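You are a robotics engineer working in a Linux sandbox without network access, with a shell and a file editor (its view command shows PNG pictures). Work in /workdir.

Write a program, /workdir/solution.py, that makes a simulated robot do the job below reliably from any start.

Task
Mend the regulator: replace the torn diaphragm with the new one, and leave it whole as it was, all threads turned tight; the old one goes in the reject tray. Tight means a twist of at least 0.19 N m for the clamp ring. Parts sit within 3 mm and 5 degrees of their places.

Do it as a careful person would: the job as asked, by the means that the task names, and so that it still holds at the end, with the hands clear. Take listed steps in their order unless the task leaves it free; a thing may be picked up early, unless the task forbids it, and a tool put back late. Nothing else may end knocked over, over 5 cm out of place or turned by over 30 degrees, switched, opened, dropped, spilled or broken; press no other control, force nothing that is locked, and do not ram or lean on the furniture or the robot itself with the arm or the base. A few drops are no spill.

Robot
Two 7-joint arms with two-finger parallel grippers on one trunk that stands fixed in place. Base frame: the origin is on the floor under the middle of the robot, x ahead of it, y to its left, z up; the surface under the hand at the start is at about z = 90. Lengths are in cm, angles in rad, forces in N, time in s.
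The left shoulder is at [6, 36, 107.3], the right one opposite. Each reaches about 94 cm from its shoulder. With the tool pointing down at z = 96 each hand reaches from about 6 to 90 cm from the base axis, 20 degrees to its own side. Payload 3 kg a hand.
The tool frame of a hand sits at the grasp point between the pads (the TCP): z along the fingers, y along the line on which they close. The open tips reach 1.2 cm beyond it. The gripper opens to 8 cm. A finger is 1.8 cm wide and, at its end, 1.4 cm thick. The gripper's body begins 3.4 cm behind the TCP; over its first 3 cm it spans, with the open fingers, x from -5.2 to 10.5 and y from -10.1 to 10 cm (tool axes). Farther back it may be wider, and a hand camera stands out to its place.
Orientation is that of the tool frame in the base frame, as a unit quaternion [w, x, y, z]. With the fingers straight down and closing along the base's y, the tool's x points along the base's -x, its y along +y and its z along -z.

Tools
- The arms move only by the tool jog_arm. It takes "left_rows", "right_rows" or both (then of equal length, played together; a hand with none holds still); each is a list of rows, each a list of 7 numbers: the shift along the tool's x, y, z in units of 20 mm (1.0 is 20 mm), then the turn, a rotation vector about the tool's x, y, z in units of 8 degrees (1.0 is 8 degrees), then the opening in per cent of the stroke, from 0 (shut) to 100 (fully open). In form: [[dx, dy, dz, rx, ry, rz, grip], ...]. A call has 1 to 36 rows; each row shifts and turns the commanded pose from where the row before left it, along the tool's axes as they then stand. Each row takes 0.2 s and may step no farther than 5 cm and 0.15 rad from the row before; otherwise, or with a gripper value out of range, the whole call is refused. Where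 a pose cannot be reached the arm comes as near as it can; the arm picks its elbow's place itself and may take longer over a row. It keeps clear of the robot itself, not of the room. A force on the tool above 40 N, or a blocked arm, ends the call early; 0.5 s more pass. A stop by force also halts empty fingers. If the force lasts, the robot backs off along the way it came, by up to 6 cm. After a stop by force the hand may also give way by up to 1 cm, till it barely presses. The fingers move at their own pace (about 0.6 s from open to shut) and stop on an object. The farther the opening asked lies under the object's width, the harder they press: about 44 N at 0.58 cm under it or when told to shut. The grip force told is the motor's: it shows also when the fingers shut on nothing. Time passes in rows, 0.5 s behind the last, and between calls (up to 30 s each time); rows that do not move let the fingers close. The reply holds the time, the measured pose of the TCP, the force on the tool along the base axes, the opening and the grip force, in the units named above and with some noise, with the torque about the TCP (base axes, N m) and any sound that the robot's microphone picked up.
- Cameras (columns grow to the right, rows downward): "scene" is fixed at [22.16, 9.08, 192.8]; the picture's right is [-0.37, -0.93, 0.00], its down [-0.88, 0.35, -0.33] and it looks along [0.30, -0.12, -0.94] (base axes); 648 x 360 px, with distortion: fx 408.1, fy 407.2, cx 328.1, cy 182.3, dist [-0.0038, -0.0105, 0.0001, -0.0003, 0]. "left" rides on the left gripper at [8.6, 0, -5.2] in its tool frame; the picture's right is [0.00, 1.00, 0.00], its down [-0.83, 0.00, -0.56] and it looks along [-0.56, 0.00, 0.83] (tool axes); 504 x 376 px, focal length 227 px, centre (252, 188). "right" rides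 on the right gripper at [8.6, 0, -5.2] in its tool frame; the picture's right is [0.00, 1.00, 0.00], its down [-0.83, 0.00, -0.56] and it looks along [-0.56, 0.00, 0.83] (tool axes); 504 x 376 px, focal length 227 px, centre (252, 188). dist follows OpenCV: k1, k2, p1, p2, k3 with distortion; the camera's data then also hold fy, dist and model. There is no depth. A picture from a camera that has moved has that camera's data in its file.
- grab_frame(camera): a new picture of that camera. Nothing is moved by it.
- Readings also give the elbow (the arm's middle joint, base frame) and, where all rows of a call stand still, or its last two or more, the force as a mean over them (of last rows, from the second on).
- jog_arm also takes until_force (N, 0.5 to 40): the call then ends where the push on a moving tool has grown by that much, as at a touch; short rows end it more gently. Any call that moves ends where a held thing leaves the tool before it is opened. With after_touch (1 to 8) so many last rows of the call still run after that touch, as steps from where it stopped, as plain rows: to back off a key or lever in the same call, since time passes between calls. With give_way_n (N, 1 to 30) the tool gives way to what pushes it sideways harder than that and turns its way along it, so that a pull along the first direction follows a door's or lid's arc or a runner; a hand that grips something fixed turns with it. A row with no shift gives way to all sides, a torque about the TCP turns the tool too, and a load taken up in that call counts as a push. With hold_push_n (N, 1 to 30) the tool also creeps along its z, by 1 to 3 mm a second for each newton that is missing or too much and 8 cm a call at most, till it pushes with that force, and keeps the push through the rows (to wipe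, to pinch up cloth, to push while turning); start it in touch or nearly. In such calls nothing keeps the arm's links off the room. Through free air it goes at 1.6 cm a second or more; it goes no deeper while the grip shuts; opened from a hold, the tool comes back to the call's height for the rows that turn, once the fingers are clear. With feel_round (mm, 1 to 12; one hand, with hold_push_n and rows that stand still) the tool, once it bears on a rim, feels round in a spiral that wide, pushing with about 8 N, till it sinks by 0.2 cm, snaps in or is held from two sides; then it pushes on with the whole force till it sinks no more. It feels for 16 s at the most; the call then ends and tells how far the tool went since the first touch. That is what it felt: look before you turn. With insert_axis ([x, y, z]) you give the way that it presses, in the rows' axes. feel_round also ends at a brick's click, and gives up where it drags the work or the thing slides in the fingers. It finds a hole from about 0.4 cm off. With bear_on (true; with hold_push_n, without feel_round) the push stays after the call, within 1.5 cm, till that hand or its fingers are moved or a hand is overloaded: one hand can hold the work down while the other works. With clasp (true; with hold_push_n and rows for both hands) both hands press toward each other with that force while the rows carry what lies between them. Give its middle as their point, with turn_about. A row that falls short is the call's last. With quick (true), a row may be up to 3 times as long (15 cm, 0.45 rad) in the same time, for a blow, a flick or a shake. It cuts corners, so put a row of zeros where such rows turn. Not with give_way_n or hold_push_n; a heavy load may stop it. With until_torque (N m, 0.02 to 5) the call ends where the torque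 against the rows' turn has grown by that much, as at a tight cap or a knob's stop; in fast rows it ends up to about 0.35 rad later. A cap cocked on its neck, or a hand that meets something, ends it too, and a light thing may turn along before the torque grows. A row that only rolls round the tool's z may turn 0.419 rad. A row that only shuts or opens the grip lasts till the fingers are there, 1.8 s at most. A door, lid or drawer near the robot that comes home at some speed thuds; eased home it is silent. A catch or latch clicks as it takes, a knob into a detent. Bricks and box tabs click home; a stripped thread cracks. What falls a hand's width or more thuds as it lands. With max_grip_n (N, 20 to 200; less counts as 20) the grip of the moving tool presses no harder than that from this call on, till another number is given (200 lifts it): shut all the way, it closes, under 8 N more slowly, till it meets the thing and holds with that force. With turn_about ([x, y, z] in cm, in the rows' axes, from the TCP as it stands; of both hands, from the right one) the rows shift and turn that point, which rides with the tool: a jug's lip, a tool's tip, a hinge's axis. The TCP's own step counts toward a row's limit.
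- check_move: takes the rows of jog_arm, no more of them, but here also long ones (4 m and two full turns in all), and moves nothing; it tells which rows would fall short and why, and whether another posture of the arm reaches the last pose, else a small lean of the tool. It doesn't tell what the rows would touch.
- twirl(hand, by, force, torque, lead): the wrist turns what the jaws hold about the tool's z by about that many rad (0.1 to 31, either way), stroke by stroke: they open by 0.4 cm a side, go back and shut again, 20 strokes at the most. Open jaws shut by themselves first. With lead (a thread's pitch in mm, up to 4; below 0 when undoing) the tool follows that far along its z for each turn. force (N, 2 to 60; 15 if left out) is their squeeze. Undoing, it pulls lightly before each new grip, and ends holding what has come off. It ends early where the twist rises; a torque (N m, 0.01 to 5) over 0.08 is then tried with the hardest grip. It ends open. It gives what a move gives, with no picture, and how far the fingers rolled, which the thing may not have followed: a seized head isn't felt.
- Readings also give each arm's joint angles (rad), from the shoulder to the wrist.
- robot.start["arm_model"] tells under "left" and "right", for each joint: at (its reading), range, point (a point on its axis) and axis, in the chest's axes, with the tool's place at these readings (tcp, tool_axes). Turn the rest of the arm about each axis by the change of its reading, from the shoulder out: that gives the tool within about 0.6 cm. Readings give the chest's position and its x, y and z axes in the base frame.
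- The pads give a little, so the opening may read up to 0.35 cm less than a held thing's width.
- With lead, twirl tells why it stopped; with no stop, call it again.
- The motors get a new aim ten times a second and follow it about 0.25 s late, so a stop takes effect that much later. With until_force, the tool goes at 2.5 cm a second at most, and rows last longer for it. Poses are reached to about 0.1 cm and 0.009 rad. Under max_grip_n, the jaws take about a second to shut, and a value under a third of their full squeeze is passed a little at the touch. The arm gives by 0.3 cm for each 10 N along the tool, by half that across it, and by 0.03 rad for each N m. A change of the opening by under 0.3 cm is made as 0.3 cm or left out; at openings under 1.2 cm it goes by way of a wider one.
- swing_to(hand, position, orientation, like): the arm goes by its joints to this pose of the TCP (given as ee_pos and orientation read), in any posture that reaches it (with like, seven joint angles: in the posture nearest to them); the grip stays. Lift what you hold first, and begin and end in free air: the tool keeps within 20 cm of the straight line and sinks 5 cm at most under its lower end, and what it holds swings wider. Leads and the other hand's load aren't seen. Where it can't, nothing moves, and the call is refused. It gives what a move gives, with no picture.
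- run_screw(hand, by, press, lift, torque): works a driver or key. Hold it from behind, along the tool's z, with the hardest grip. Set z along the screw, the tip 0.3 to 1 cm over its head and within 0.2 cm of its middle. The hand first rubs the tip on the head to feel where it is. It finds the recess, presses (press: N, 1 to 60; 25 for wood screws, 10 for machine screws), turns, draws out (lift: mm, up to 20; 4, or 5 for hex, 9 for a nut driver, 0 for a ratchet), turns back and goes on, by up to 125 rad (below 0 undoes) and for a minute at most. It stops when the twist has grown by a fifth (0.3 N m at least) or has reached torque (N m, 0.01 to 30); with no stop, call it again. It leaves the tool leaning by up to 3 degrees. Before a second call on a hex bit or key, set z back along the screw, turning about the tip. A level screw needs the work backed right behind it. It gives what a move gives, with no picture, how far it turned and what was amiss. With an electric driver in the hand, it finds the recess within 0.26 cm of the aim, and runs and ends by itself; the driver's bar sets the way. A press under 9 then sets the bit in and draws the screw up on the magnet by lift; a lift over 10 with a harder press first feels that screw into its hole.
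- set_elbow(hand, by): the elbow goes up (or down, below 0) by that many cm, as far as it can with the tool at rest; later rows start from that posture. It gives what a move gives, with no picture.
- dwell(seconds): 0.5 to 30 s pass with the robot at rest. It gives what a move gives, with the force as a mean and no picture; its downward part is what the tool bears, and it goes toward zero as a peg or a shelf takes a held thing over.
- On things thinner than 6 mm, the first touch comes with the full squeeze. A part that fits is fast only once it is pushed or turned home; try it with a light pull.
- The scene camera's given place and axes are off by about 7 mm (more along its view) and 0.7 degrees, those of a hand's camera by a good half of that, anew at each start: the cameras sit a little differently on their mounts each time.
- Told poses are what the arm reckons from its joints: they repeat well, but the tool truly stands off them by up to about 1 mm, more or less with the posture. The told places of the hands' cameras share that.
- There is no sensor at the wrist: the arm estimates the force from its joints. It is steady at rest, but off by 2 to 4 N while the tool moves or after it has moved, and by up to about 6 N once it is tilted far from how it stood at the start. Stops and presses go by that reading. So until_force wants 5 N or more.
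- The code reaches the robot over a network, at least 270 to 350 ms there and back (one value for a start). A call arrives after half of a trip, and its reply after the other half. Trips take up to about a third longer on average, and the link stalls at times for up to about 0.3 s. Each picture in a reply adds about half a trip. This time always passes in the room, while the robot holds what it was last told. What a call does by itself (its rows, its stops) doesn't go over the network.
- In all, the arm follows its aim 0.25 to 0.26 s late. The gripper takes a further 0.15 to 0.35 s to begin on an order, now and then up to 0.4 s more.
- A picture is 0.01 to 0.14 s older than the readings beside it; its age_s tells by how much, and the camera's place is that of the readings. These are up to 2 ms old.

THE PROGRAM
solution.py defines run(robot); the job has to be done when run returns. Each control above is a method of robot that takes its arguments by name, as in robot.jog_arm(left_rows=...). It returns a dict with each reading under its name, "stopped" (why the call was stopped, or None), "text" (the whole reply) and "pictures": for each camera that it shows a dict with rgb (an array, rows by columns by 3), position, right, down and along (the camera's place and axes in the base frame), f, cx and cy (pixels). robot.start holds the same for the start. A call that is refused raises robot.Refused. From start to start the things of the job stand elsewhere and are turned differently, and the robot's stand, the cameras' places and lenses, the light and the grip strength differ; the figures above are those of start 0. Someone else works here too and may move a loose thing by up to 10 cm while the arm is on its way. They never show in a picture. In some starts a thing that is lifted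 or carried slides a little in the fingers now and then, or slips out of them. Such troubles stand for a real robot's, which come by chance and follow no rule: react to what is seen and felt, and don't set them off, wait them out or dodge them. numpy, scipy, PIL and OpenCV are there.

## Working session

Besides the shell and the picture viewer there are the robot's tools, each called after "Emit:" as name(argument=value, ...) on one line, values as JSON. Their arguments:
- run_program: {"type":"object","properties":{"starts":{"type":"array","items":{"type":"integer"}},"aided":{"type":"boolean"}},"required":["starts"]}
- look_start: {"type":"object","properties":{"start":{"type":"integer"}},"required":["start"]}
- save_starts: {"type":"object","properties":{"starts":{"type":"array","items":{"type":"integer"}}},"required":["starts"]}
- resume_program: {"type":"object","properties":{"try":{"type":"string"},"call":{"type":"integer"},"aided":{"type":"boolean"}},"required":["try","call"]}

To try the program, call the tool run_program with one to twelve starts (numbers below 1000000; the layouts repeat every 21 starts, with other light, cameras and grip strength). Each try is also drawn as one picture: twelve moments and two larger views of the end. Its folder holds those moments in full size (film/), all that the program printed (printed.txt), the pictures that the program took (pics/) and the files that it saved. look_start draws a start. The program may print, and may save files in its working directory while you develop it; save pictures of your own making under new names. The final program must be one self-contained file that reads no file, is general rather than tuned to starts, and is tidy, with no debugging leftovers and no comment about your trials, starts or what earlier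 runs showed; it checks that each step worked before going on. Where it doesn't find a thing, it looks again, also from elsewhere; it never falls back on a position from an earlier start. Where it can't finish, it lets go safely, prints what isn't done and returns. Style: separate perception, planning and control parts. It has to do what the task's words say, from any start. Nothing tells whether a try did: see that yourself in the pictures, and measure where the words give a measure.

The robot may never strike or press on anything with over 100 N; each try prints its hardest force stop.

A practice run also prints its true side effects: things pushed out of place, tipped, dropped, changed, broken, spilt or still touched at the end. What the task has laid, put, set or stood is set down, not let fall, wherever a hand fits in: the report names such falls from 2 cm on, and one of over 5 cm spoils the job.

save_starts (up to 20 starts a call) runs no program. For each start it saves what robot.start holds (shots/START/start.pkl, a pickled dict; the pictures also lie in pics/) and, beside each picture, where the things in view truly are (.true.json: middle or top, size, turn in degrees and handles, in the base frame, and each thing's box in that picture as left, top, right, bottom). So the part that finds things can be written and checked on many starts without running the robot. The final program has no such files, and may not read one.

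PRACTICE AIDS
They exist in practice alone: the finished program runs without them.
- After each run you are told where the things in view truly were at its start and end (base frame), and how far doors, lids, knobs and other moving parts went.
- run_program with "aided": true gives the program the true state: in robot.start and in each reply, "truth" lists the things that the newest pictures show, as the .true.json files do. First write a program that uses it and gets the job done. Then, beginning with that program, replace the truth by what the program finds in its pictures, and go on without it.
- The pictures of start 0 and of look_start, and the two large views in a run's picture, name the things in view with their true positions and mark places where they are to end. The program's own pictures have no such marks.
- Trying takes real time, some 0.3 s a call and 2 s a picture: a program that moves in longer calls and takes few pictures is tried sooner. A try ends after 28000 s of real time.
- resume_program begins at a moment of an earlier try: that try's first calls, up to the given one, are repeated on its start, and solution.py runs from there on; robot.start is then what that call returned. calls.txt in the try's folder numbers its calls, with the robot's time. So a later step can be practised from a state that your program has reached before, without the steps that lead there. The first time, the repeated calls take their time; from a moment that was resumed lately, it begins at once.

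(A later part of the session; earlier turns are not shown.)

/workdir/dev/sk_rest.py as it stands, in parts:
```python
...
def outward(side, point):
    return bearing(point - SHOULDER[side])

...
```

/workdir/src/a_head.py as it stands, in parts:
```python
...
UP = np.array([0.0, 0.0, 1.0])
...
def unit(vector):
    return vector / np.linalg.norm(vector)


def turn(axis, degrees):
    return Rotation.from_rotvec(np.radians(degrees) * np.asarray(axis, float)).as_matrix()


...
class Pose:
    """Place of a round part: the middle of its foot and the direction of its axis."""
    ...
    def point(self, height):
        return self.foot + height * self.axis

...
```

```bash
cd /workdir; cat runs/022_start10/out.txt
```

```text
-1 0 [0.29 0.44 0.43 0.25 0.28] gf 0.1 F [-0.6  1.5  1.1] lag 0.3 yaw -43.0 98.1
0 70 [0.34 0.46 0.57 0.36 0.32] gf 25.0 F [3.5 4.6 3.2] lag -0.1 yaw -113.0 98.1
1 140 [0.36 0.54 0.51 0.41 0.21] gf 24.6 F [0.8 5.1 3.8] lag 0.2 yaw 177.0 98.1
2 210 [0.35 0.31 0.37 0.5  0.25] gf 25.4 F [2.4 3.1 2.3] lag -0.0 yaw 106.0 98.0
3 280 [0.44 0.26 0.39 0.41 0.25] gf 26.2 F [0.7 3.7 3.3] lag 0.1 yaw 36.0 98.0
4 350 [0.16 0.48 0.5  0.17 0.28] gf 25.5 F [3.5 4.4 2. ] lag 0.3 yaw -34.0 98.0
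5 420 [0.45 0.49 0.57 0.36 0.28] gf 24.1 F [2.1 5.7 2.4] lag 0.5 yaw -104.0 98.0
6 490 [0.32 0.17 0.68 0.29 0.38] gf 25.3 F [3.3 3.8 1.5] lag 0.2 yaw -174.0 97.9
7 560 [0.3  0.62 0.61 0.38 0.14] gf 25.4 F [1.7 5.9 4.1] lag 0.3 yaw 116.0 97.9
8 630 [0.19 0.6  0.3  0.17 0.14] gf 25.0 F [3.4 3.7 3.4] lag 0.4 yaw 46.0 97.9
9 700 [0.34 0.57 0.5  0.4  0.11] gf 25.5 F [1.9 5.4 4.2] lag 0.2 yaw -24.0 97.8
10 770 [0.25 0.42 0.49 0.4  0.19] gf 25.0 F [3.8 4.  1.5] lag 0.3 yaw -94.0 97.8
11 840 [0.11 0.33 0.59 0.47 0.36] gf 25.4 F [2.6 5.1 2.6] lag 0.4 yaw -164.0 97.8
12 910 [0.23 0.34 0.24 0.43 0.09] gf 26.0 F [2.8 5.  2.7] lag 0.2 yaw 125.0 97.7
13 980 [0.01 0.38 0.47 0.26 0.18] gf 25.1 F [0.8 5.  2.1] lag 0.3 yaw 55.0 97.7
14 1050 [0.37 0.22 0.44 0.28 0.58] gf 24.8 F [3.8 4.8 1.7] lag 0.5 yaw -15.0 97.7
15 1120 [0.04 0.69 1.04 0.44 0.49] gf 25.9 F [1.  5.6 1.8] lag 0.9 yaw -44.0 97.7
16 1190 [0.38 0.96 0.93 0.7  0.65] gf 25.5 F [1.  4.9 1.9] lag 1.2 yaw -44.0 97.7
17 1260 [0.29 0.89 1.06 0.61 0.37] gf 24.7 F [0.3 5.1 3.1] lag 1.0 yaw -44.0 97.7
```

```bash
cd /workdir/src && cat > b_parts.py <<'EOF'


@dataclass(frozen=True, eq=False)
class Body:
    """A convex piece of a round part: its colour and the (radius, height) circles that span it."""
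    colour: str
    circles: tuple


@dataclass(frozen=True, eq=False)
class Part:
    name: str
    bodies: tuple   # what the camera sees of it, topmost first
    height: float
    radius: float
    seat: float     # height of its foot over the bench when it is in the regulator
    grip: float     # height of the grasp point over its foot
    width: float    # the jaws' opening when they hold it there
    hover: float    # height over its foot from which the hand looks at it


STEM = Body("brass", ((0.4, 0.65), (0.4, 1.8), (0.3, 1.9)))
COLLAR = Body("brass", ((0.9, 0.4), (0.9, 0.65)))
RUBBER = ((2.2, 0.0), (2.2, 0.2))

BONNET = Part("bonnet", (Body("orange", ((1.65, 6.7), (1.65, 8.3))),), 8.3, 3.0, 7.8, 5.35, 3.72, 12.5)
PLATE = Part("spring plate", (Body("brass", ((0.42, 1.3), (0.42, 1.9), (0.32, 2.0))),
                              Body("brass", ((1.35, 0.6), (1.35, 1.22), (1.27, 1.3)))), 2.0, 1.35, 10.8, 1.35, 2.7, 6.0)
WIDE = Part("wide spring", (Body("blue", ((1.2, 0.0), (1.35, 0.15), (1.35, 3.25), (1.2, 3.4))),),
            3.4, 1.35, 8.0, 1.9, 2.68, 8.0)
THIN = Part("thin spring", (Body("red", ((0.65, 0.0), (0.75, 0.1), (0.75, 3.0), (0.65, 3.1))),),
            3.1, 0.75, 8.25, 1.8, 1.52, 7.5)
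TORN = Part("torn diaphragm", (STEM, COLLAR, Body("brown", RUBBER)), 1.9, 2.2, 7.6, 2.05, 0.76, 7.5)
NEW = Part("new diaphragm", (STEM, COLLAR, Body("black", RUBBER)), 1.9, 2.2, 7.6, 2.05, 0.76, 7.5)
EOF
cat > c_see.py <<'EOF'


# ======================================================================================
# Perception
# ======================================================================================

CAMERA_PLACE = np.array([8.6, 0.0, -5.2])
CAMERA_AXES = np.array([[0.0, -0.8268, -0.5625], [1.0, 0.0, 0.0], [0.0, -0.5625, 0.8268]])

# Weights on red, green and blue under which each colour stands out from what is around it.
CONTRAST = {
    "orange": (1.0, 0.0, -1.0),
    "brass": (0.7, 0.3, -1.0),
    "red": (1.0, -1.0, 0.0),
    "blue": (-1.0, 0.0, 1.0),
    "brown": (0.0, -0.3, -0.7),
    "black": (-0.33, -0.33, -0.33),
}


class View:
    """A hand camera's picture, balanced so that the bench is grey of brightness one."""

    def __init__(self, picture, opening, cast, mount):
        rgb = cv2.GaussianBlur(picture["rgb"].astype(np.float32), (0, 0), 0.6) / cast
        self.rgb = (rgb / np.median(rgb)).astype(np.float32)
        self.focal, self.centre = picture["f"], np.array([picture["cx"], picture["cy"]]) - 0.5
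        self.opening = opening
        self.told_place = np.array(picture["position"], float)
        self.told_axes = np.column_stack([picture[name] for name in ("right", "down", "along")])
        self.tool_rotation = self.told_axes @ CAMERA_AXES.T
        self.tool_position = self.told_place - self.tool_rotation @ CAMERA_PLACE
        self.remount(mount)

    def remount(self, mount):
        """Correct the told camera pose by a shift and a turn (degrees) in the camera's axes."""
        self.place = self.told_place + self.told_axes @ mount[:3]
        self.axes = self.told_axes @ Rotation.from_rotvec(np.radians(mount[3:])).as_matrix()

    def project(self, points):
        local = (points - self.place) @ self.axes
        return self.centre + self.focal * local[..., :2] / np.maximum(local[..., 2:], 0.5)

    def on_level(self, pixels, z):
        """Where the rays through these pixels meet the height z."""
        flat = (np.asarray(pixels, float) - self.centre) / self.focal
        rays = np.concatenate([flat, np.ones_like(flat[..., :1])], axis=-1) @ self.axes.T
        return self.place + rays * (z - self.place[2]) / np.minimum(rays[..., 2:], -1e-3)

    def shows(self, points):
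        """Which points lie in the picture and are not behind a finger."""
        pixels = self.project(points)
        seen = np.all((pixels > 2) & (pixels < np.array(self.rgb.shape[1::-1]) - 3), axis=-1)
        eye = (self.place - self.tool_position) @ self.tool_rotation
        rays = (points - self.place) @ self.tool_rotation + 1e-9
        for low, high in finger_boxes(self.opening):
            first, second = (low - eye) / rays, (high - eye) / rays
            enter, leave = np.minimum(first, second).max(axis=-1), np.maximum(first, second).min(axis=-1)
            seen &= ~((enter < leave) & (enter < 1.0))
        return seen

    def contrast(self, colour):
        return self.rgb @ np.array(CONTRAST[colour], np.float32)


def finger_boxes(opening):
    """The two fingers as boxes in the tool frame: a pad and a stem that slants outward."""
    boxes = []
    for low, high, inner, outer in ((-0.6, 1.2, 0.0, 1.4), (-1.9, -0.6, 0.4, 2.6), (-3.4, -1.9, 1.2, 3.8)):
        inner, outer = inner + opening / 2, outer + opening / 2
        boxes += [((-0.9, inner, low), (0.9, outer, high)), ((-0.9, -outer, low), (0.9, -inner, high))]
    return np.array(boxes)


def sample(image, pixels):
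    pixels = pixels.astype(np.float32).reshape(-1, pixels.shape[-2], 2)
    return cv2.remap(image, pixels, None, cv2.INTER_LINEAR, borderMode=cv2.BORDER_REPLICATE)


def frame_of(pose):
    """The smallest turn that takes the upward direction to the part's axis."""
    hinge = np.cross(UP, pose.axis)
    return turn(unit(hinge + [1e-9, 0.0, 0.0]), pose.tilt)


def surface(body):
    around = np.linspace(0, 2 * np.pi, 48, endpoint=False)
    return np.vstack([np.column_stack([r * np.cos(around), r * np.sin(around), np.full(48, h)])
                      for r, h in body.circles])


def outlines(view, part, pose, covers=()):
    """Per body: points of its visible outline in the part's frame, their pixels and outward normals."""
    frame, covers, result = frame_of(pose), list(covers), []
    for body in part.bodies:
        local = surface(body)
        pixels = view.project(pose.foot + local @ frame.T)
        hull = cv2.convexHull(pixels.astype(np.float32), returnPoints=False).ravel()
        hull = np.append(hull, hull[0])
        run = np.append(0, np.cumsum(np.linalg.norm(np.diff(pixels[hull], axis=0), axis=1)))
        marks = np.linspace(0, run[-1], int(np.clip(run[-1] / 2.5, 16, 120)), endpoint=False)
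        points = np.column_stack([np.interp(marks, run, local[hull, i]) for i in range(3)])
        world = pose.foot + points @ frame.T
        edge = view.project(world)
        along = np.roll(edge, -1, axis=0) - np.roll(edge, 1, axis=0)
        normals = along[:, ::-1] * [1, -1] / (np.linalg.norm(along, axis=1, keepdims=True) + 1e-9)
        keep = view.shows(world)
        for cover in covers:
            keep &= np.array([cv2.pointPolygonTest(cover, (float(u), float(v)), True) < -1.5 for u, v in edge])
        covers.append(pixels[hull].astype(np.float32))
        if keep.any():
            result.append((body, points[keep], edge[keep], normals[keep]))
    return result


def find_edges(image, pixels, normals, reach):
    """Along each normal, the offset of the steepest fall of the image and how steep it is."""
    offsets = np.arange(-reach - 1.0, reach + 1.01, 0.5)
    profile = sample(image, pixels[:, None] + offsets[:, None] * normals[:, None])
    fall = profile[:, :-2] - profile[:, 2:]
    offsets = offsets[1:-1]
    best = 1 + np.argmax(fall[:, 1:-1] * (1 - 0.4 * (offsets[1:-1] / reach) ** 2), axis=1)
    before, peak, after = (fall[np.arange(len(best)), best + i] for i in (-1, 0, 1))
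    between = np.clip(0.5 * (after - before) / np.maximum(2 * peak - before - after, 1e-6), -1, 1)
    return offsets[best] + 0.5 * between, peak


def fit_outlines(arrange, spread, reaches=(6, 3, 2, 1.5)):
    """Fit parameters so that the outlines of parts meet the edges in the pictures.

    arrange(parameters) yields (view, part, pose); spread is how far each parameter may stray from zero.
    Returns the parameters and the share of the outline that an edge supports.
    """
    values, support = np.zeros(len(spread)), 0.0
    for reach in reaches:
        matches = []
        for index, (view, part, pose) in enumerate(arrange(values)):
            for body, points, pixels, normals in outlines(view, part, pose):
                offsets, steep = find_edges(view.contrast(body.colour), pixels, normals, reach)
                weight = np.clip((steep - 0.015) / 0.06, 0.0, 1.0)
                matches.append((index, points, normals, pixels + offsets[:, None] * normals, weight))
        if not matches:
            return values, 0.0

        def misses(trial):
            placed = {i: (view, pose.foot, frame_of(pose)) for i, (view, _, pose) in enumerate(arrange(trial))}
            gaps = []
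            for i, points, normals, edges, _ in matches:
                view, foot, frame = placed[i]
                gaps.append(np.sum((view.project(foot + points @ frame.T) - edges) * normals, axis=1))
            return np.concatenate(gaps)

        weights = np.concatenate([match[-1] for match in matches])
        slopes = np.column_stack([(misses(values + 1e-3 * step) - misses(values)) / 1e-3 for step in np.eye(len(values))])
        gaps, change = misses(values), np.zeros(len(values))
        for _ in range(8):
            trust = weights / (1 + ((gaps + slopes @ change) / (0.3 * reach)) ** 2)
            prior = 1.0 / np.square(spread)
            normal = (slopes.T * trust) @ slopes + np.diag(prior)
            change = -np.linalg.solve(normal, (slopes.T * trust) @ gaps + prior * values)
        values = values + change
        support = float(np.mean(weights * (np.abs(misses(values)) < 1.0)))
    return values, support
EOF
cd /workdir; cat > dev/dv.py <<'EOF'
import sys, pickle, glob, numpy as np, cv2, types
from PIL import Image
np.set_printoptions(precision=2, suppress=True, linewidth=200)
src = ''.join(open(f).read() for f in sorted(glob.glob('/workdir/src/[a-z]_*.py')))
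S = types.ModuleType('S'); sys.modules['S'] = S; exec(compile(src, 'S', 'exec'), S.__dict__)
globals().update({k: v for k, v in S.__dict__.items() if not k.startswith('__')})
NAMES = {'regulator bonnet': BONNET, 'spring plate': PLATE, 'wide spring': WIDE, 'thin spring': THIN, 'torn diaphragm': TORN, 'new diaphragm': NEW}
def load(run): return pickle.load(open(f'/workdir/runs/{run}/log.pkl', 'rb'))
def T(l): return {t['name']: t for t in l['truth'] if 'centre' in t}
def tpose(t): return Pose(np.array([*t['centre'][:2], t['foot_top_z'][0]], float))
def cast_of(pic):
    c = np.median(pic['rgb'].reshape(-1, 3), axis=0); return (c / c.mean()).astype(np.float32)
def overlay(view, items, size=60, scale=4, centre=None):
    img = np.clip(view.rgb * 110, 0, 255).astype(np.uint8)
    part, pose = items[0]
    c = np.round(view.project(pose.point(np.mean([h for b in part.bodies for r, h in b.circles]))) if centre is None else centre).astype(int)
    pad = cv2.copyMakeBorder(img, 400, 400, 400, 400, cv2.BORDER_CONSTANT)
    c = np.clip(c, -200, 700)
    crop = cv2.resize(pad[c[1] + 400 - size:c[1] + 400 + size, c[0] + 400 - size:c[0] + 400 + size], None, fx=scale, fy=scale, interpolation=cv2.INTER_CUBIC)
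    for part, pose in items:
        for body, pts, px, n in outlines(view, part, pose):
            for u in px: cv2.circle(crop, tuple(np.round((u - c + size + 0.5) * scale - 0.5).astype(int)), 1, (0, 255, 0), -1)
    return crop[::-1, ::-1]
def sheet(ims, cols, out='/tmp/m.png', cell=None):
    if cell: ims = [cv2.resize(np.ascontiguousarray(i), (cell, cell), interpolation=cv2.INTER_AREA) for i in ims]
    h = max(i.shape[0] for i in ims); w = max(i.shape[1] for i in ims)
    W = np.zeros((h * ((len(ims) + cols - 1) // cols), w * cols, 3), np.uint8)
    for k, i in enumerate(ims): W[k // cols * h:k // cols * h + i.shape[0], k % cols * w:k % cols * w + i.shape[1]] = i
    Image.fromarray(W).save(out)
RUNS = ['021_start%d' % i for i in (1, 2, 3, 7, 8, 10, 11, 14)]
EOF
cat > dev/t2.py <<'EOF'
from dv import *
ims = []
for run in RUNS:
    L = load(run); cast = cast_of(L[0]['pic'])
    for side, tag in (('right', 'cal'), ('left', 'side')):
        ls = [l for l in L if l['tag'] == tag][:7 if side == 'right' else 5]
        views = [View(l['pic'], l['w'], cast if side == 'right' else cast_of(ls[0]['pic']), np.zeros(6)) for l in ls]
        foot = tpose(T(L[0])['regulator bonnet']).foot
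        def arrange(v):
            for view in views:
                view.remount(v[2:8]); yield view, BONNET, Pose(foot + [v[0], v[1], 0])
        v, sup = fit_outlines(arrange, [1, 1, .5, .5, .5, .6, .6, .6], (25, 12, 6, 3, 2, 1.5))
        print(run, side, v, 'sup %.2f' % sup, 'tool', np.abs(views[0].tool_position - ls[0]['p']).max().round(2), cast)
        if run in RUNS[:2]: ims += [overlay(view, [(p, q)], 60 if side == 'right' else 120, 4 if side == 'right' else 2) for view, p, q in arrange(v)][1:4]
sheet(ims, 3)
EOF
cd dev; time python3 t2.py
```

```text
021_start1 right [-0.01 -0.02  0.16  0.09  0.16 -0.29 -0.2  -0.08] sup 0.82 tool 0.07 [0.96 1.03 1.01]
021_start1 left [ 0.02 -0.   -0.31  0.18  0.3   0.05 -0.02  0.  ] sup 0.73 tool 0.08 [0.96 1.03 1.01]
021_start2 right [-0.01 -0.1  -0.02 -0.28 -0.04 -0.2  -0.32  0.05] sup 0.87 tool 0.12 [1.02 1.05 0.93]
021_start2 left [-0.08 -0.02 -0.07 -0.17 -0.72 -0.05 -0.08 -0.13] sup 0.86 tool 0.07 [1.02 1.05 0.93]
021_start3 right [ 0.02 -0.06 -0.09  0.14 -0.91 -0.44 -0.76 -0.14] sup 0.88 tool 0.1 [1.   1.02 0.98]
021_start3 left [ 0.02  0.03 -0.43 -0.01  0.4   0.55 -0.01 -0.22] sup 0.72 tool 0.06 [1.   1.02 0.98]
021_start7 right [-0.   -0.07  0.05 -0.26  0.1  -0.05 -0.4  -0.27] sup 0.91 tool 0.09 [0.98 1.03 0.98]
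021_start7 left [-0.   -0.05 -0.32 -0.08 -0.2   0.1   0.06 -0.02] sup 0.84 tool 0.04 [0.98 1.03 0.98]
021_start8 right [-0.05 -0.01 -0.2  -0.34 -0.05 -0.41 -0.42 -0.41] sup 0.85 tool 0.11 [1.05 1.02 0.93]
021_start8 left [ 0.01  0.02 -0.19 -0.19 -0.22  0.14  0.13  0.19] sup 0.83 tool 0.06 [1.05 1.02 0.93]
021_start10 right [-0.04  0.1   0.2  -0.17 -1.33 -0.42 -0.17 -0.1 ] sup 0.87 tool 0.07 [0.94 1.03 1.03]
021_start10 left [-0.01 -0.03 -0.25  0.06  0.19  0.31  0.31  0.07] sup 0.77 tool 0.06 [0.94 1.03 1.03]
021_start11 right [ 0.03 -0.04  0.05 -0.33 -0.59  0.2  -0.78  0.02] sup 0.92 tool 0.06 [1.02 1.02 0.96]
021_start11 left [-0.02 -0.04 -0.18  0.14  0.68  0.24  0.2   0.17] sup 0.77 tool 0.04 [1.02 1.02 0.96]
021_start14 right [-0.02 -0.02  0.16 -0.15 -0.81 -0.13 -0.5   0.13] sup 0.85 tool 0.05 [0.98 1.03 0.98]
021_start14 left [ 0.   -0.03  0.48  0.04 -1.69  0.3   0.26 -0.11] sup 0.70 tool 0.4 [0.98 1.03 0.98]
real	0m3.652s
user	0m3.292s
sys	0m0.351s
```

View /tmp/m.png

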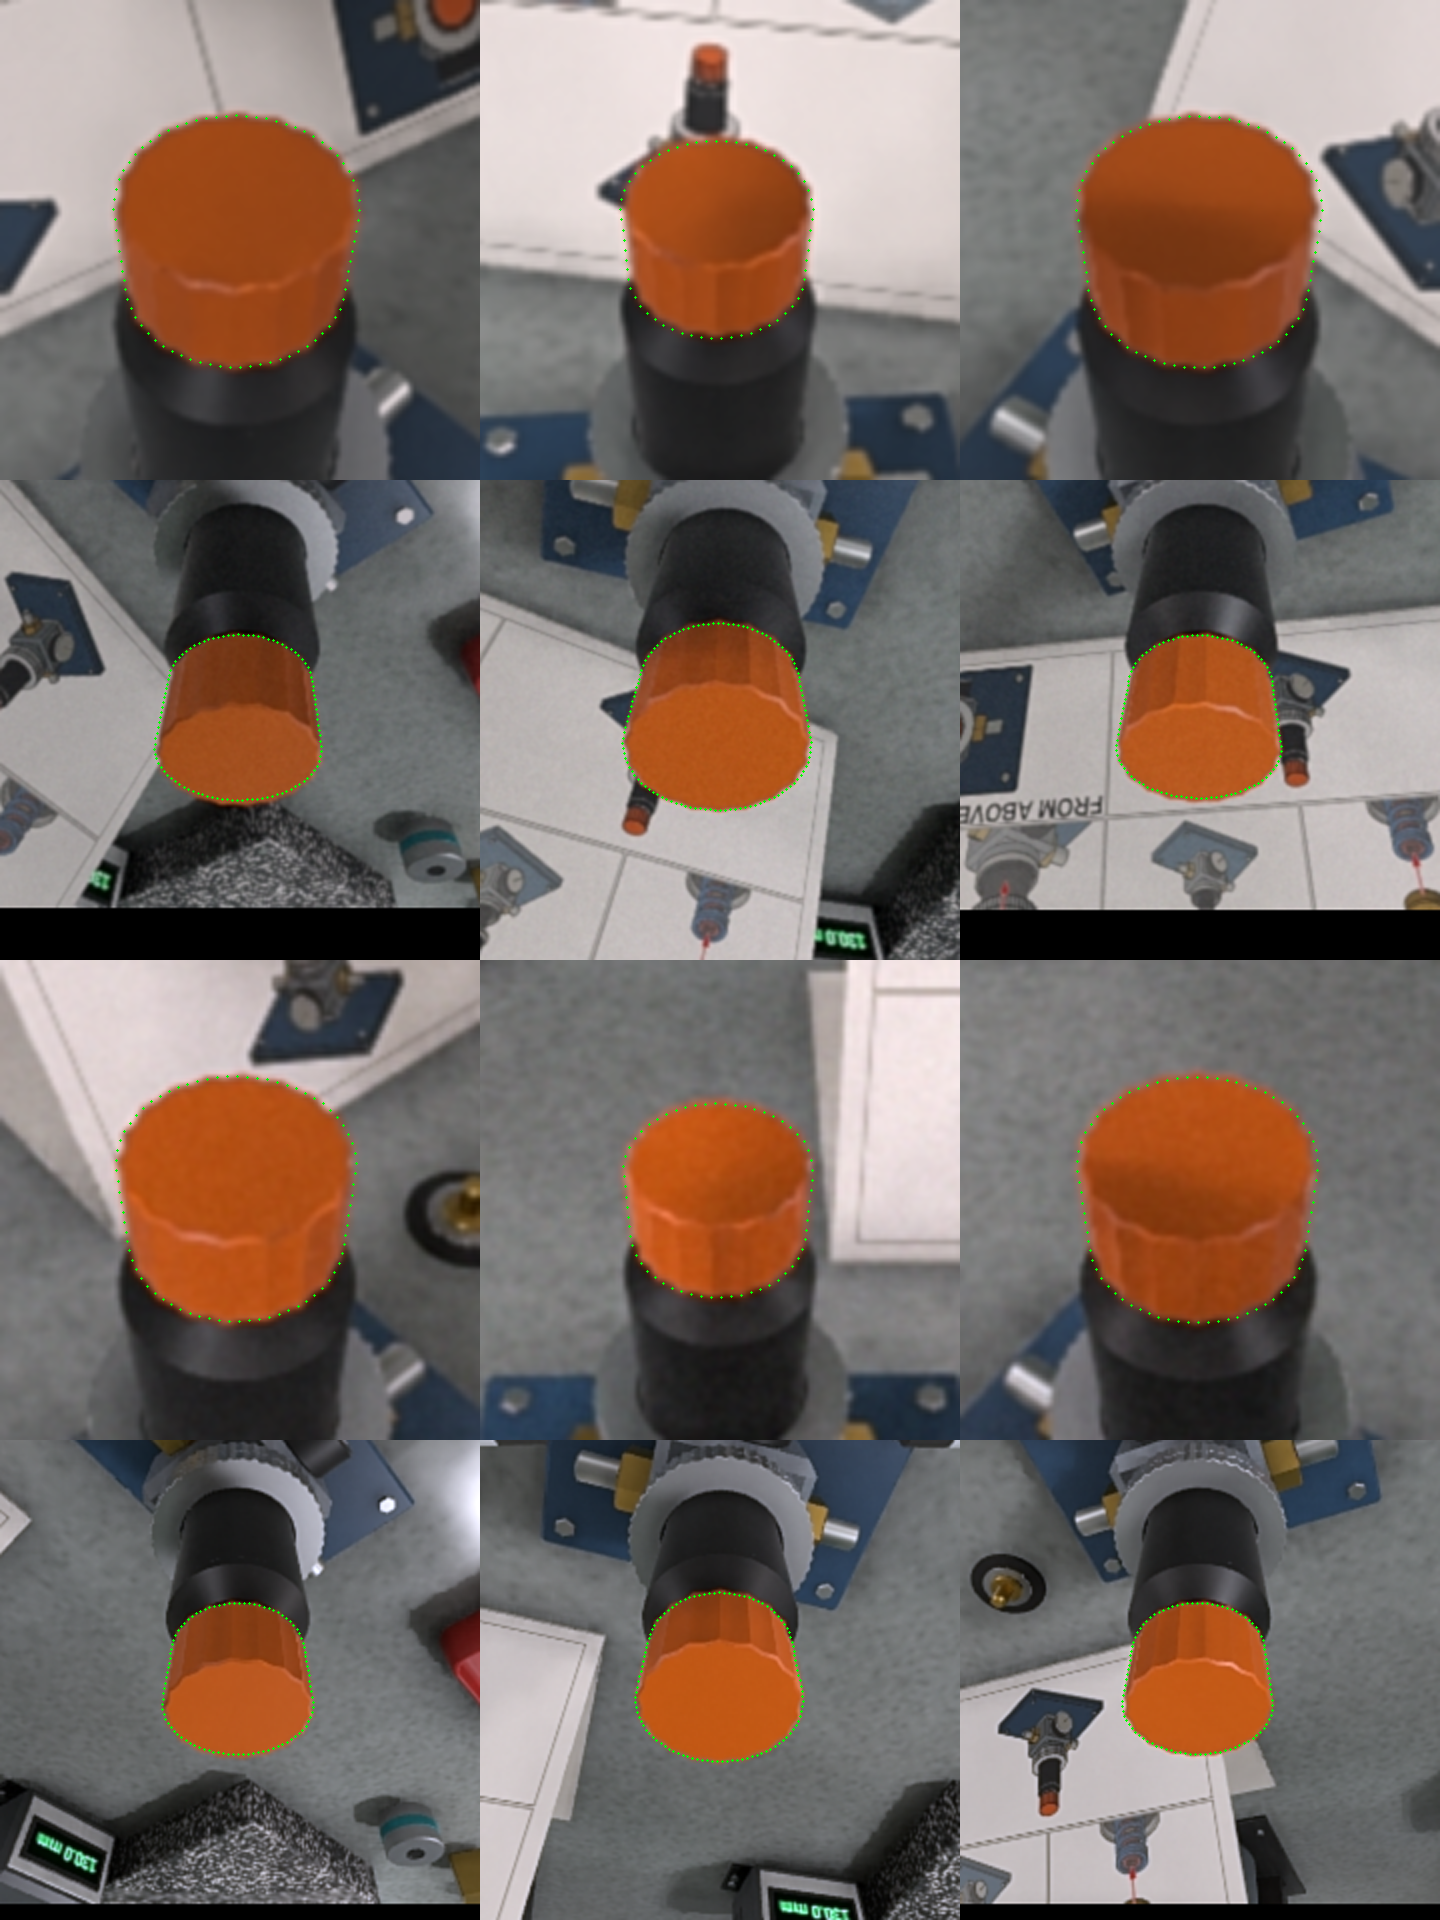

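```bash
cd /workdir/dev; cat > t3.py <<'EOF'
from dv import *
from scipy.spatial.transform import Rotation
# told camera place in the tool frame
P = []
for i in range(21):
    s = pickle.load(open(f'/workdir/shots/{i}/start.pkl', 'rb'))
    for side in ('left', 'right'):
        R = Rotation.from_quat(np.roll(s[side + '_orientation'], -1)).as_matrix(); pic = s['pictures'][side]
        P.append(np.r_[R.T @ (pic['position'] - np.array(s[side + '_ee_pos'])), R.T @ pic['along'], pic['f'], pic['cx'], pic['cy']])
np.set_printoptions(precision=4)
print(np.mean(P, 0), np.std(P, 0))
np.set_printoptions(precision=2)
D = {}
for run in RUNS:
    for l in load(run):
        v = View(l['pic'], l['w'], 1, np.zeros(6))
        D.setdefault(l['tag'].split()[0], []).append(np.r_[l['R'].T @ (v.told_place - l['p']), np.degrees(Rotation.from_matrix(l['R'].T @ v.tool_rotation).as_rotvec())])
for k, d in D.items(): print(k, np.mean(d, 0), np.std(d, 0), np.abs(d - np.mean(d, 0)).max(0))
# knob shape
for run in RUNS:
    L = load(run); cast = cast_of(L[0]['pic'])
    views = [View(l['pic'], l['w'], cast, np.zeros(6)) for l in L if l['tag'] == 'cal']
    foot = tpose(T(L[0])['regulator bonnet']).foot
    def arrange(v):
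        for view in views:
            view.remount(v[2:8]); yield view, BONNET, Pose(foot + [v[0], v[1], 0])
    v, sup = fit_outlines(arrange, [1, 1, .4, .4, 1, .5, .5, .5], (25, 12, 6, 3, 2, 1.5))
    # residual by height of the outline point, in cm
    out = []
    for view, part, pose in arrange(v):
        body, pts, px, n = outlines(view, part, pose)[0]
        off, st = find_edges(view.contrast('orange'), px, n, 2)
        d = np.linalg.norm(pose.foot + pts - view.place, axis=1) / view.focal
        out.append([np.median((off * d)[m]) for m in ((pts[:, 2] > 8.29) & (np.abs(n[:, 1]) > .8), (pts[:, 2] < 6.71) & (np.abs(n[:, 1]) > .8), n[:, 0] > .9, n[:, 0] < -.9)])
    print(run, v, np.round(np.mean(out, 0) * 10, 2), np.round(np.std(out, 0) * 10, 2))
EOF
python3 t3.py
```

```text
[  8.6338  -0.0048  -5.1853  -0.5623   0.0004   0.827  227.1    252.     188.    ] [0.0462 0.0294 0.0578 0.0006 0.0011 0.0004 0.     0.     0.    ]
survey0 [ 8.65 -0.04 -5.19 -0.05  0.03 -0.  ] [0.03 0.05 0.04 0.07 0.09 0.04] [0.04 0.1  0.07 0.13 0.12 0.05]
survey1 [ 8.64 -0.03 -5.16 -0.11  0.03 -0.07] [0.04 0.05 0.02 0.05 0.02 0.04] [0.06 0.1  0.03 0.09 0.04 0.09]
cal [ 8.66 -0.   -5.2   0.   -0.    0.04] [0.04 0.04 0.04 0.07 0.07 0.16] [0.11 0.09 0.12 0.26 0.17 0.38]
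side [ 8.61 -0.   -5.16  0.    0.02  0.01] [0.07 0.03 0.11 0.14 0.08 0.08] [0.27 0.07 0.39 0.32 0.22 0.22]
hover [ 8.66 -0.01 -5.19 -0.04 -0.02  0.01] [0.04 0.04 0.03 0.07 0.07 0.1 ] [0.09 0.12 0.12 0.25 0.21 0.28]
grip [ 8.65 -0.02 -5.2  -0.01 -0.   -0.01] [0.03 0.03 0.02 0.05 0.05 0.05] [0.07 0.08 0.05 0.1  0.11 0.12]
held [ 8.64 -0.02 -5.2   0.    0.02  0.01] [0.04 0.04 0.04 0.08 0.06 0.05] [0.1  0.1  0.12 0.26 0.15 0.12]
down [ 8.64 -0.01 -5.2  -0.    0.01  0.  ] [0.03 0.03 0.02 0.06 0.05 0.07] [0.07 0.07 0.05 0.15 0.13 0.18]
placed [ 8.65 -0.01 -5.2  -0.    0.01  0.  ] [0.03 0.04 0.03 0.05 0.05 0.06] [0.08 0.09 0.08 0.17 0.14 0.13]
empty [ 8.66  0.01 -5.21  0.05 -0.01  0.12] [0.04 0.04 0.03 0.06 0.07 0.11] [0.06 0.07 0.05 0.1  0.14 0.15]
tray [ 8.62  0.01 -5.19 -0.08  0.07  0.16] [0.02 0.02 0.03 0.04 0.05 0.04] [0.04 0.02 0.04 0.08 0.09 0.06]
tray2 [ 8.63  0.01 -5.19 -0.03 -0.01  0.04] [0.02 0.01 0.01 0.05 0.07 0.07] [0.03 0.03 0.02 0.09 0.13 0.11]
lost [ 8.68  0.03 -5.2  -0.1  -0.02 -0.04] [0.01 0.   0.   0.02 0.11 0.  ] [0.01 0.   0.   0.02 0.11 0.  ]
021_start1 [-0.01 -0.02  0.15  0.09  0.17 -0.27 -0.16 -0.08] [-0.1  -0.05 -0.44 -0.35] [0.35 0.2  0.35 0.35]
021_start2 [-0.01 -0.09 -0.03 -0.28 -0.03 -0.19 -0.29  0.03] [-0.17 -0.02 -0.35 -0.42] [0.29 0.19 0.29 0.29]
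021_start3 [ 0.01 -0.06 -0.11  0.14 -0.91 -0.45 -0.68 -0.14] [-0.12 -0.07 -0.41 -0.51] [0.31 0.24 0.35 0.33]
021_start7 [-0.   -0.07  0.03 -0.27  0.1  -0.05 -0.37 -0.27] [-0.03 -0.02 -0.33 -0.46] [0.34 0.15 0.21 0.19]
021_start8 [-0.06 -0.01 -0.2  -0.33 -0.06 -0.37 -0.39 -0.39] [-0.2  -0.02 -0.42 -0.41] [0.36 0.15 0.35 0.31]
021_start10 [-0.05  0.1   0.21 -0.16 -1.34 -0.38 -0.19 -0.08] [-0.1  -0.04 -0.46 -0.44] [0.37 0.19 0.24 0.26]
021_start11 [ 0.03 -0.04  0.04 -0.33 -0.59  0.2  -0.73  0.01] [-0.04 -0.04 -0.43 -0.33] [0.28 0.12 0.31 0.21]
021_start14 [-0.02 -0.02  0.14 -0.14 -0.81 -0.11 -0.43  0.14] [-0.16 -0.1  -0.42 -0.34] [0.38 0.16 0.42 0.29]
```

```bash
cd /workdir/dev; cat > t4.py <<'EOF'
from dv import *
from scipy.optimize import least_squares
from dataclasses import replace
for run in RUNS[:4]:
    for side in ('left', 'right'):
        d = [l['R'].T @ (l['pic']['position'] - l['p']) for l in load(run) if l['side'] == side and l['tag'].split()[0] in ('grip', 'down', 'placed', 'hover')]
        s = pickle.load(open(f'/workdir/shots/{run.split("start")[1]}/start.pkl', 'rb'))
        if d: print(run, side, np.mean(d, 0), np.std(d, 0), np.diag([-1, 1, -1]) @ (s['pictures'][side]['position'] - np.array(s[side + '_ee_pos'])))
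def hull_dist(view, body, pose, px):
    h = cv2.convexHull(view.project(pose.foot + surface(body)).astype(np.float32))[:, 0].astype(float)
    e = np.roll(h, -1, 0) - h; n = e[:, ::-1] * [1, -1] / np.linalg.norm(e, axis=1)[:, None]
    return (px @ n.T - np.sum(h * n, 1)).max(1)
res = []
for run in RUNS:
  L = load(run); cast = cast_of(L[0]['pic'])
  for tag in ('cal', 'side'):
    ls = [l for l in L if l['tag'] == tag]
    if tag == 'side': ls = ls[1:5]
    views = [View(l['pic'], l['w'], cast if tag == 'cal' else cast_of(ls[0]['pic']), np.zeros(6)) for l in ls]
    foot = tpose(T(L[0])['regulator bonnet']).foot
    def arrange(v):
        for view in views:
            view.remount(v[2:8]); yield view, BONNET, Pose(foot + [v[0], v[1], 0])
    v, sup = fit_outlines(arrange, [1, 1, .4, .4, 1, .5, .5, .5], (25, 12, 6, 3, 2, 1.5))
    E = []
    for view, part, pose in arrange(v):
        body, pts, px, n = outlines(view, part, pose)[0]
        off, st = find_edges(view.contrast('orange'), px, n, 2.5); E.append(px + off[:, None] * n)
    def f(x):
        body = Body('orange', ((x[8], x[9]), (x[10], 8.3)))
        return np.concatenate([hull_dist(view, body, pose, e) for (view, _, pose), e in zip(arrange(x), E)] + [x[5:8] / 0.5])
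    r = least_squares(f, np.r_[v, 1.62, 6.65, 1.62], loss='soft_l1', f_scale=0.5, diff_step=None, x_scale=0.1, jac=lambda x: np.column_stack([(f(x + 0.01 * e) - f(x - 0.01 * e)) / 0.02 for e in np.eye(11)]))
    print(run, tag, r.x, 'rms %.2f' % np.std(r.fun)); res.append(r.x[8:])
print(np.round(np.mean(res[::2], 0), 3), np.round(np.mean(res[1::2], 0), 3))
EOF
python3 t4.py
```

```text
021_start1 left [ 8.66  0.01 -5.18] [0.02 0.02 0.01] [ 8.65  0.   -5.18]
021_start1 right [ 8.64 -0.04 -5.2 ] [0.03 0.02 0.02] [ 8.64 -0.04 -5.21]
021_start2 left [ 8.65  0.01 -5.16] [0.02 0.01 0.06] [ 8.66  0.   -5.2 ]
021_start2 right [ 8.65 -0.05 -5.21] [0.03 0.02 0.03] [ 8.62 -0.03 -5.2 ]
021_start3 right [ 8.62  0.01 -5.18] [0.02 0.04 0.03] [ 8.61 -0.01 -5.19]
021_start7 left [ 8.64  0.03 -5.18] [0.01 0.01 0.01] [ 8.62  0.04 -5.15]
021_start7 right [ 8.67 -0.02 -5.21] [0.02 0.03 0.03] [ 8.67  0.   -5.21]
021_start1 cal [-0.02 -0.01  0.02  0.22  0.49  0.23  0.41  0.01  1.59  6.66  1.56] rms 0.32
021_start1 side [ 0.    0.02 -0.37 -0.04  0.46 -1.06  0.14  0.3   1.6   6.63  1.58] rms 0.64
021_start2 cal [-0.02 -0.09 -0.11 -0.16  0.26  0.25  0.08  0.16  1.59  6.65  1.56] rms 0.35
021_start2 side [-0.08 -0.   -0.09 -0.38 -0.54 -0.86  0.02 -0.12  1.6   6.65  1.59] rms 0.44
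021_start3 cal [ 0.02 -0.05 -0.17  0.26 -0.62  0.   -0.38 -0.17  1.59  6.64  1.56] rms 0.31
021_start3 side [ 0.03  0.04 -0.34 -0.38  0.55 -1.38 -0.63 -0.21  1.6   6.63  1.58] rms 0.46
021_start7 cal [-0.01 -0.06 -0.03 -0.18  0.33  0.35 -0.1  -0.18  1.61  6.64  1.57] rms 0.36
021_start7 side [-0.01 -0.03 -0.45 -0.29 -0.03 -0.82  0.73  0.14  1.6   6.63  1.59] rms 0.41
021_start8 cal [-0.06  0.01 -0.33 -0.22  0.21  0.02  0.19 -0.46  1.59  6.65  1.57] rms 0.37
021_start8 side [ 0.01  0.03 -0.22 -0.43 -0.02 -0.87  0.25  0.26  1.6   6.66  1.59] rms 0.40
021_start10 cal [-0.05  0.11  0.1  -0.1  -1.02 -0.13  0.23 -0.05  1.6   6.64  1.55] rms 0.28
021_start10 side [-0.01 -0.04 -0.16 -0.13  0.4  -0.46 -0.1  -0.01  1.59  6.61  1.58] rms 0.46
021_start11 cal [ 0.02 -0.03 -0.01 -0.25 -0.35  0.55 -0.5   0.07  1.61  6.65  1.57] rms 0.34
021_start11 side [-0.04 -0.03 -0.18  0.    0.84 -0.4   0.14  0.17  1.6   6.62  1.58] rms 0.47
021_start14 cal [-0.03 -0.01  0.06 -0.   -0.47  0.37 -0.07  0.28  1.59  6.68  1.56] rms 0.30
021_start14 side [-0.01 -0.03  0.47 -0.13 -1.49 -0.33  0.18  0.18  1.58  6.63  1.57] rms 0.36
[1.59 6.65 1.56] [1.6  6.63 1.58]
```

```bash
cd /workdir; sed -i 's/((1.65, 6.7), (1.65, 8.3))/((1.595, 6.64), (1.57, 8.3))/' src/b_parts.py; sed -i 's/CAMERA_PLACE = np.array(\[8.6, 0.0, -5.2\])/CAMERA_PLACE = np.array([8.65, 0.0, -5.2])/' src/c_see.py; cd dev; cat >> dv.py <<'EOF'
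_C = {}
def calibrated(run):
    L = load(run); out = {}
    for side, tag in (('right', 'cal'), ('left', 'side')):
        ls = [l for l in L if l['tag'] == tag]
        if tag == 'side': ls = ls[1:5]
        cast = cast_of(L[0]['pic'] if side == 'right' else ls[0]['pic'])
        views = [View(l['pic'], l['w'], cast, np.zeros(6)) for l in ls]
        foot = tpose(T(L[0])['regulator bonnet']).foot
        def arrange(v):
            for view in views:
                view.remount(v[2:8]); yield view, BONNET, Pose(foot + [v[0], v[1], 0])
        v, sup = fit_outlines(arrange, [1, 1, .4, .4, 1, .5, .5, .5], (25, 12, 6, 3, 2, 1.5))
        out[side] = (cast, v[2:], v[:2])
    for l in L: l['view'] = View(l['pic'], l['w'], *out[l['side']][:2]); l['axis_err'] = out[l['side']][2]
    return L
EOF
cat > t5.py <<'EOF'
from dv import *
E = {}; ims = {}
for run in RUNS:
    for l in calibrated(run):
        w = l['tag'].split(' ', 1)
        if w[0] not in ('hover', 'placed', 'grip') or w[1] not in T(l): continue
        for name in [w[1]] + (['spring plate'] if w[1] == 'wide spring' else []):
            part = NAMES[name]; t = tpose(T(l)[name]); view = l['view']
            if part is THIN and t.foot[2] > 95: t.foot[2] = 98.25
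            v, sup = fit_outlines(lambda v: [(view, part, Pose(t.foot + [v[0], v[1], 0]))], [1, 1], (4, 3, 2, 1.5))
            e = l['R'].T @ np.r_[v - l['axis_err'], 0]
            key = (name, 'grip' if w[0] == 'grip' else 'hover', 'seat' if t.foot[2] > 95 else 'bench', l['side'])
            E.setdefault(key, []).append([e[0], e[1], sup])
            ims.setdefault(key, []).append(overlay(view, [(part, Pose(t.foot + [v[0], v[1], 0]))], 55, 3))
for k in sorted(E): print(k, len(E[k]), np.mean(E[k], 0), np.std(E[k], 0), 'minsup %.2f' % np.min(np.array(E[k])[:, 2]))
ks = [k for k in sorted(E) if k[3] == 'right' and k[0] != 'regulator bonnet']
sheet([ims[k][0] for k in ks], 5, cell=290)
EOF
python3 t5.py
```

```text
('new diaphragm', 'grip', 'bench', 'right') 7 [-0.03  0.02  0.74] [0.04 0.03 0.02] minsup 0.71
('new diaphragm', 'hover', 'bench', 'right') 12 [-0.01  0.01  0.89] [0.04 0.03 0.03] minsup 0.83
('new diaphragm', 'hover', 'seat', 'right') 7 [-0.01 -0.01  0.53] [0.05 0.03 0.03] minsup 0.48
('regulator bonnet', 'grip', 'bench', 'right') 6 [0.08 0.02 0.85] [0.03 0.04 0.1 ] minsup 0.65
('regulator bonnet', 'grip', 'seat', 'right') 8 [0.04 0.03 0.89] [0.05 0.02 0.06] minsup 0.78
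('regulator bonnet', 'hover', 'bench', 'right') 14 [ 0.03 -0.    1.  ] [0.02 0.02 0.  ] minsup 1.00
('regulator bonnet', 'hover', 'seat', 'right') 14 [-0.03  0.    1.  ] [0.02 0.02 0.01] minsup 0.97
('spring plate', 'grip', 'bench', 'right') 6 [-0.19  0.03  0.56] [0.08 0.04 0.11] minsup 0.45
('spring plate', 'grip', 'seat', 'right') 8 [-0.13  0.02  0.54] [0.05 0.02 0.07] minsup 0.44
('spring plate', 'hover', 'bench', 'right') 14 [-0.12  0.03  0.67] [0.04 0.06 0.07] minsup 0.53
('spring plate', 'hover', 'seat', 'right') 14 [-0.1   0.02  0.7 ] [0.03 0.02 0.06] minsup 0.56
('thin spring', 'grip', 'bench', 'right') 7 [0.03 0.   0.51] [0.05 0.03 0.1 ] minsup 0.37
('thin spring', 'grip', 'seat', 'right') 8 [-0.03  0.02  0.52] [0.11 0.04 0.04] minsup 0.46
('thin spring', 'hover', 'bench', 'right') 15 [-0.08 -0.01  0.81] [0.06 0.03 0.03] minsup 0.76
('thin spring', 'hover', 'seat', 'right') 14 [-0.09 -0.01  0.77] [0.09 0.02 0.02] minsup 0.71
('torn diaphragm', 'grip', 'bench', 'left') 6 [ 0.06 -0.03  0.63] [0.06 0.07 0.08] minsup 0.51
('torn diaphragm', 'grip', 'seat', 'right') 7 [-0.16  0.01  0.37] [0.1  0.05 0.05] minsup 0.28
('torn diaphragm', 'hover', 'bench', 'left') 12 [ 0.03 -0.03  0.46] [0.07 0.05 0.13] minsup 0.28
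('torn diaphragm', 'hover', 'bench', 'right') 7 [ 0.02 -0.    0.66] [0.04 0.04 0.04] minsup 0.60
('torn diaphragm', 'hover', 'seat', 'right') 7 [-0.01  0.    0.48] [0.03 0.01 0.03] minsup 0.43
('wide spring', 'grip', 'bench', 'right') 6 [0.07 0.01 0.46] [0.04 0.02 0.05] minsup 0.36
('wide spring', 'grip', 'seat', 'right') 8 [0.13 0.02 0.42] [0.02 0.03 0.04] minsup 0.35
('wide spring', 'hover', 'bench', 'right') 14 [ 0.07 -0.01  0.59] [0.03 0.03 0.01] minsup 0.56
('wide spring', 'hover', 'seat', 'right') 14 [ 0.09 -0.    0.59] [0.03 0.02 0.02] minsup 0.56
```

View /tmp/m.png

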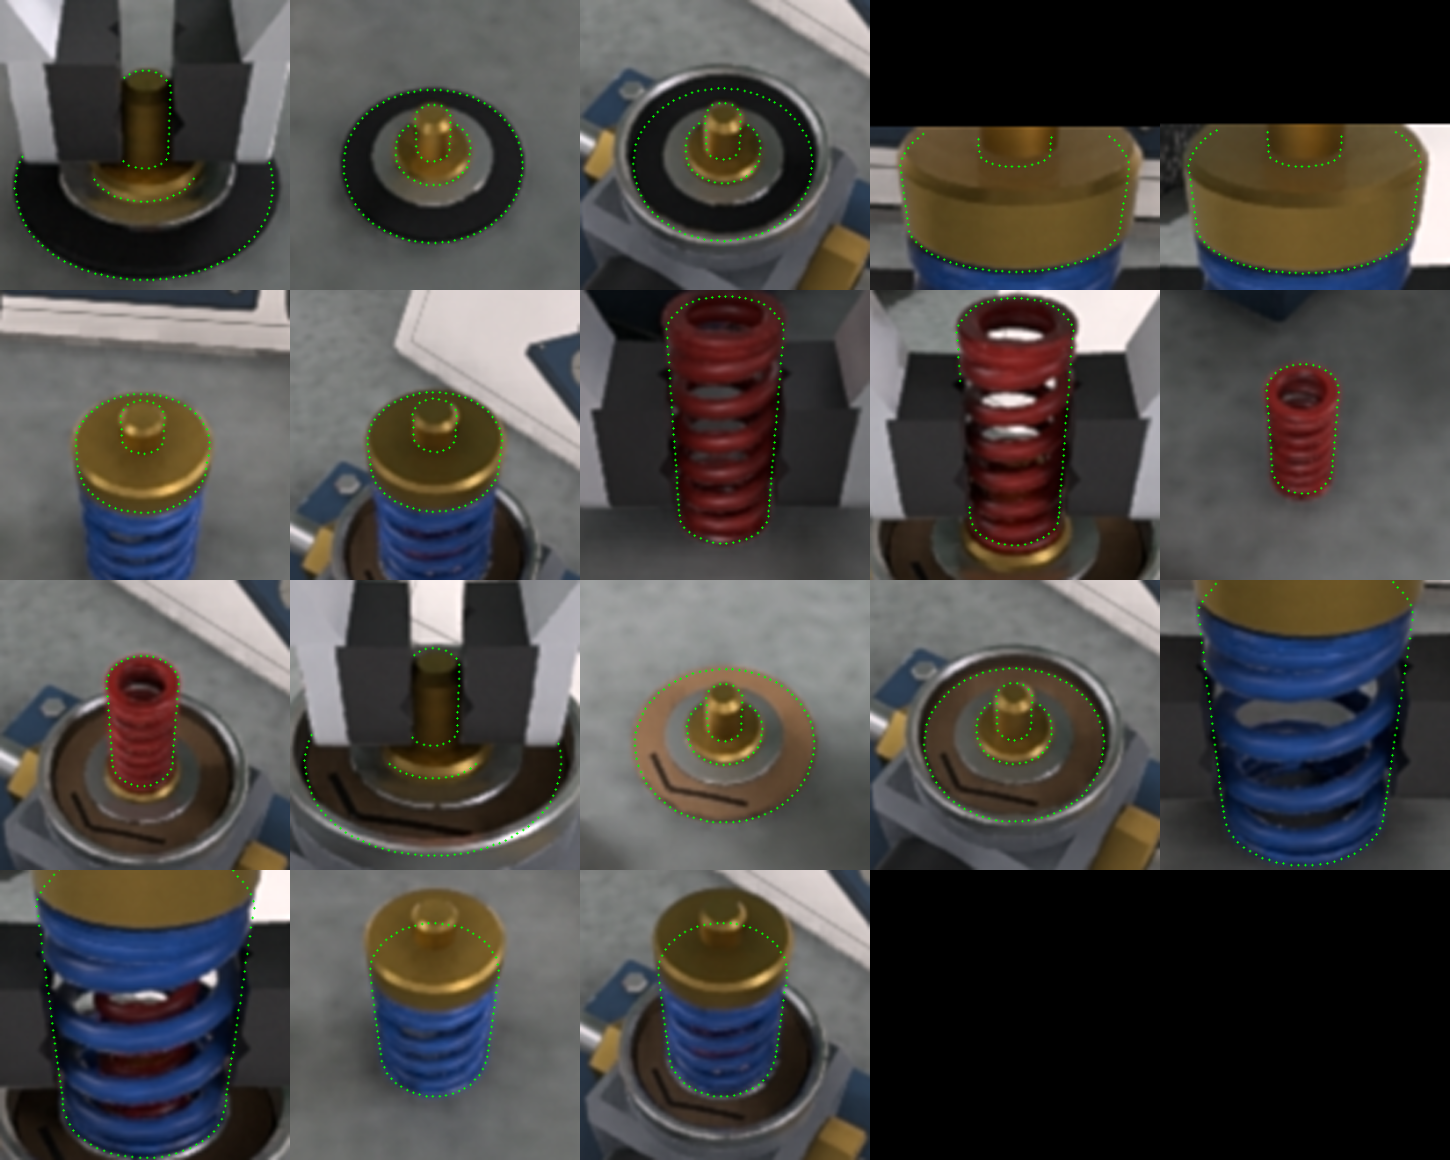

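```bash
cd /workdir/dev; cat > t6.py <<'EOF'
from dv import *
from scipy.optimize import least_squares
from dataclasses import replace
def hull_dist(view, body, pose, px):
    h = cv2.convexHull(view.project(pose.foot + surface(body)).astype(np.float32))[:, 0].astype(float)
    e = np.roll(h, -1, 0) - h; n = e[:, ::-1] * [1, -1] / np.linalg.norm(e, axis=1)[:, None]
    return (px @ n.T - np.sum(h * n, 1)).max(1)
obs = {n: [] for n in NAMES}
for run in RUNS:
    for l in calibrated(run):
        w = l['tag'].split(' ', 1)
        if l['side'] != 'right' or w[0] not in ('hover', 'placed', 'grip', 'down') or w[1] not in T(l): continue
        for name in [w[1]] + (['spring plate'] if w[1] == 'wide spring' else []):
            t = tpose(T(l)[name]); t.foot[:2] += l['axis_err']
            if name == 'thin spring' and t.foot[2] > 95: t.foot[2] = 98.25
            if 'diaph' in name and t.foot[2] > 95: continue
            obs[name].append((l['view'], t))
shapes = {
 'spring plate': (lambda x: (Body('brass', ((.42, 1.4), (.42, 1.9), (.32, 2.0))), Body('brass', ((x[0], x[1]), (x[0], x[2] - .1), (x[0] - .1, x[2])))), [1.38, .62, 1.4]),
 'thin spring': (lambda x: (Body('red', ((x[0] - .08, x[1]), (x[0], x[1] + .08), (x[0], x[2] - .08), (x[0] - .08, x[2]))),), [.76, -.05, 3.15]),
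 'wide spring': (lambda x: (Body('brass', ((1.4, 3.45), (1.4, 4.2))), Body('blue', ((x[0] - .12, x[1]), (x[0], x[1] + .12), (x[0], 3.3), (x[0] - .12, 3.4)))), [1.35, 0]),
 'new diaphragm': (lambda x: (Body('brass', ((x[2], .65), (x[2], x[3] - .1), (x[2] - .1, x[3]))), Body('brass', ((x[4], x[5]), (x[4], x[6]))), Body('black', ((x[0], 0), (x[0], x[1])))), [2.2, .2, .4, 1.9, .9, .4, .65]),
 'torn diaphragm': (lambda x: (STEM, COLLAR, Body('brown', ((x[0], 0), (x[0], x[1])))), [2.2, .2]),
}
for name, (mk, x) in shapes.items():
    x = np.array(x, float)
    for it in range(3):
        part = replace(NAMES[name], bodies=mk(x)); M = []
        for view, pose in obs[name]:
            for body, pts, px, n in outlines(view, part, pose):
                off, st = find_edges(view.contrast(body.colour), px, n, 3 if it == 0 else 2); ok = st > 0.05
                if ok.any() and not (name == 'wide spring' and body.colour == 'brass'): M.append((view, part.bodies.index(body), pose, (px + off[:, None] * n)[ok]))
        def f(x):
            b = mk(x); return np.concatenate([hull_dist(v, b[i], p, e) for v, i, p, e in M])
        r = least_squares(f, x, loss='cauchy', f_scale=0.7, max_nfev=8, jac=lambda x: np.column_stack([(f(x + 0.01 * e) - f(x - 0.01 * e)) / 0.02 for e in np.eye(len(x))])); x = r.x
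    print(name, np.round(x, 3), 'mad %.2f' % np.median(np.abs(r.fun)), len(obs[name]))
EOF
time python3 t6.py
```

```text
spring plate [1.37 0.69 1.45] mad 0.58 56
thin spring [ 0.75 -0.04  3.18] mad 0.55 58
wide spring [ 1.34 -0.1 ] mad 0.57 56
new diaphragm [2.21 0.24 0.37 1.94 0.95 0.51 0.5 ] mad 0.47 19
torn diaphragm [2.24 0.23] mad 0.53 14
real	0m6.609s
user	0m7.035s
sys	0m0.472s
```

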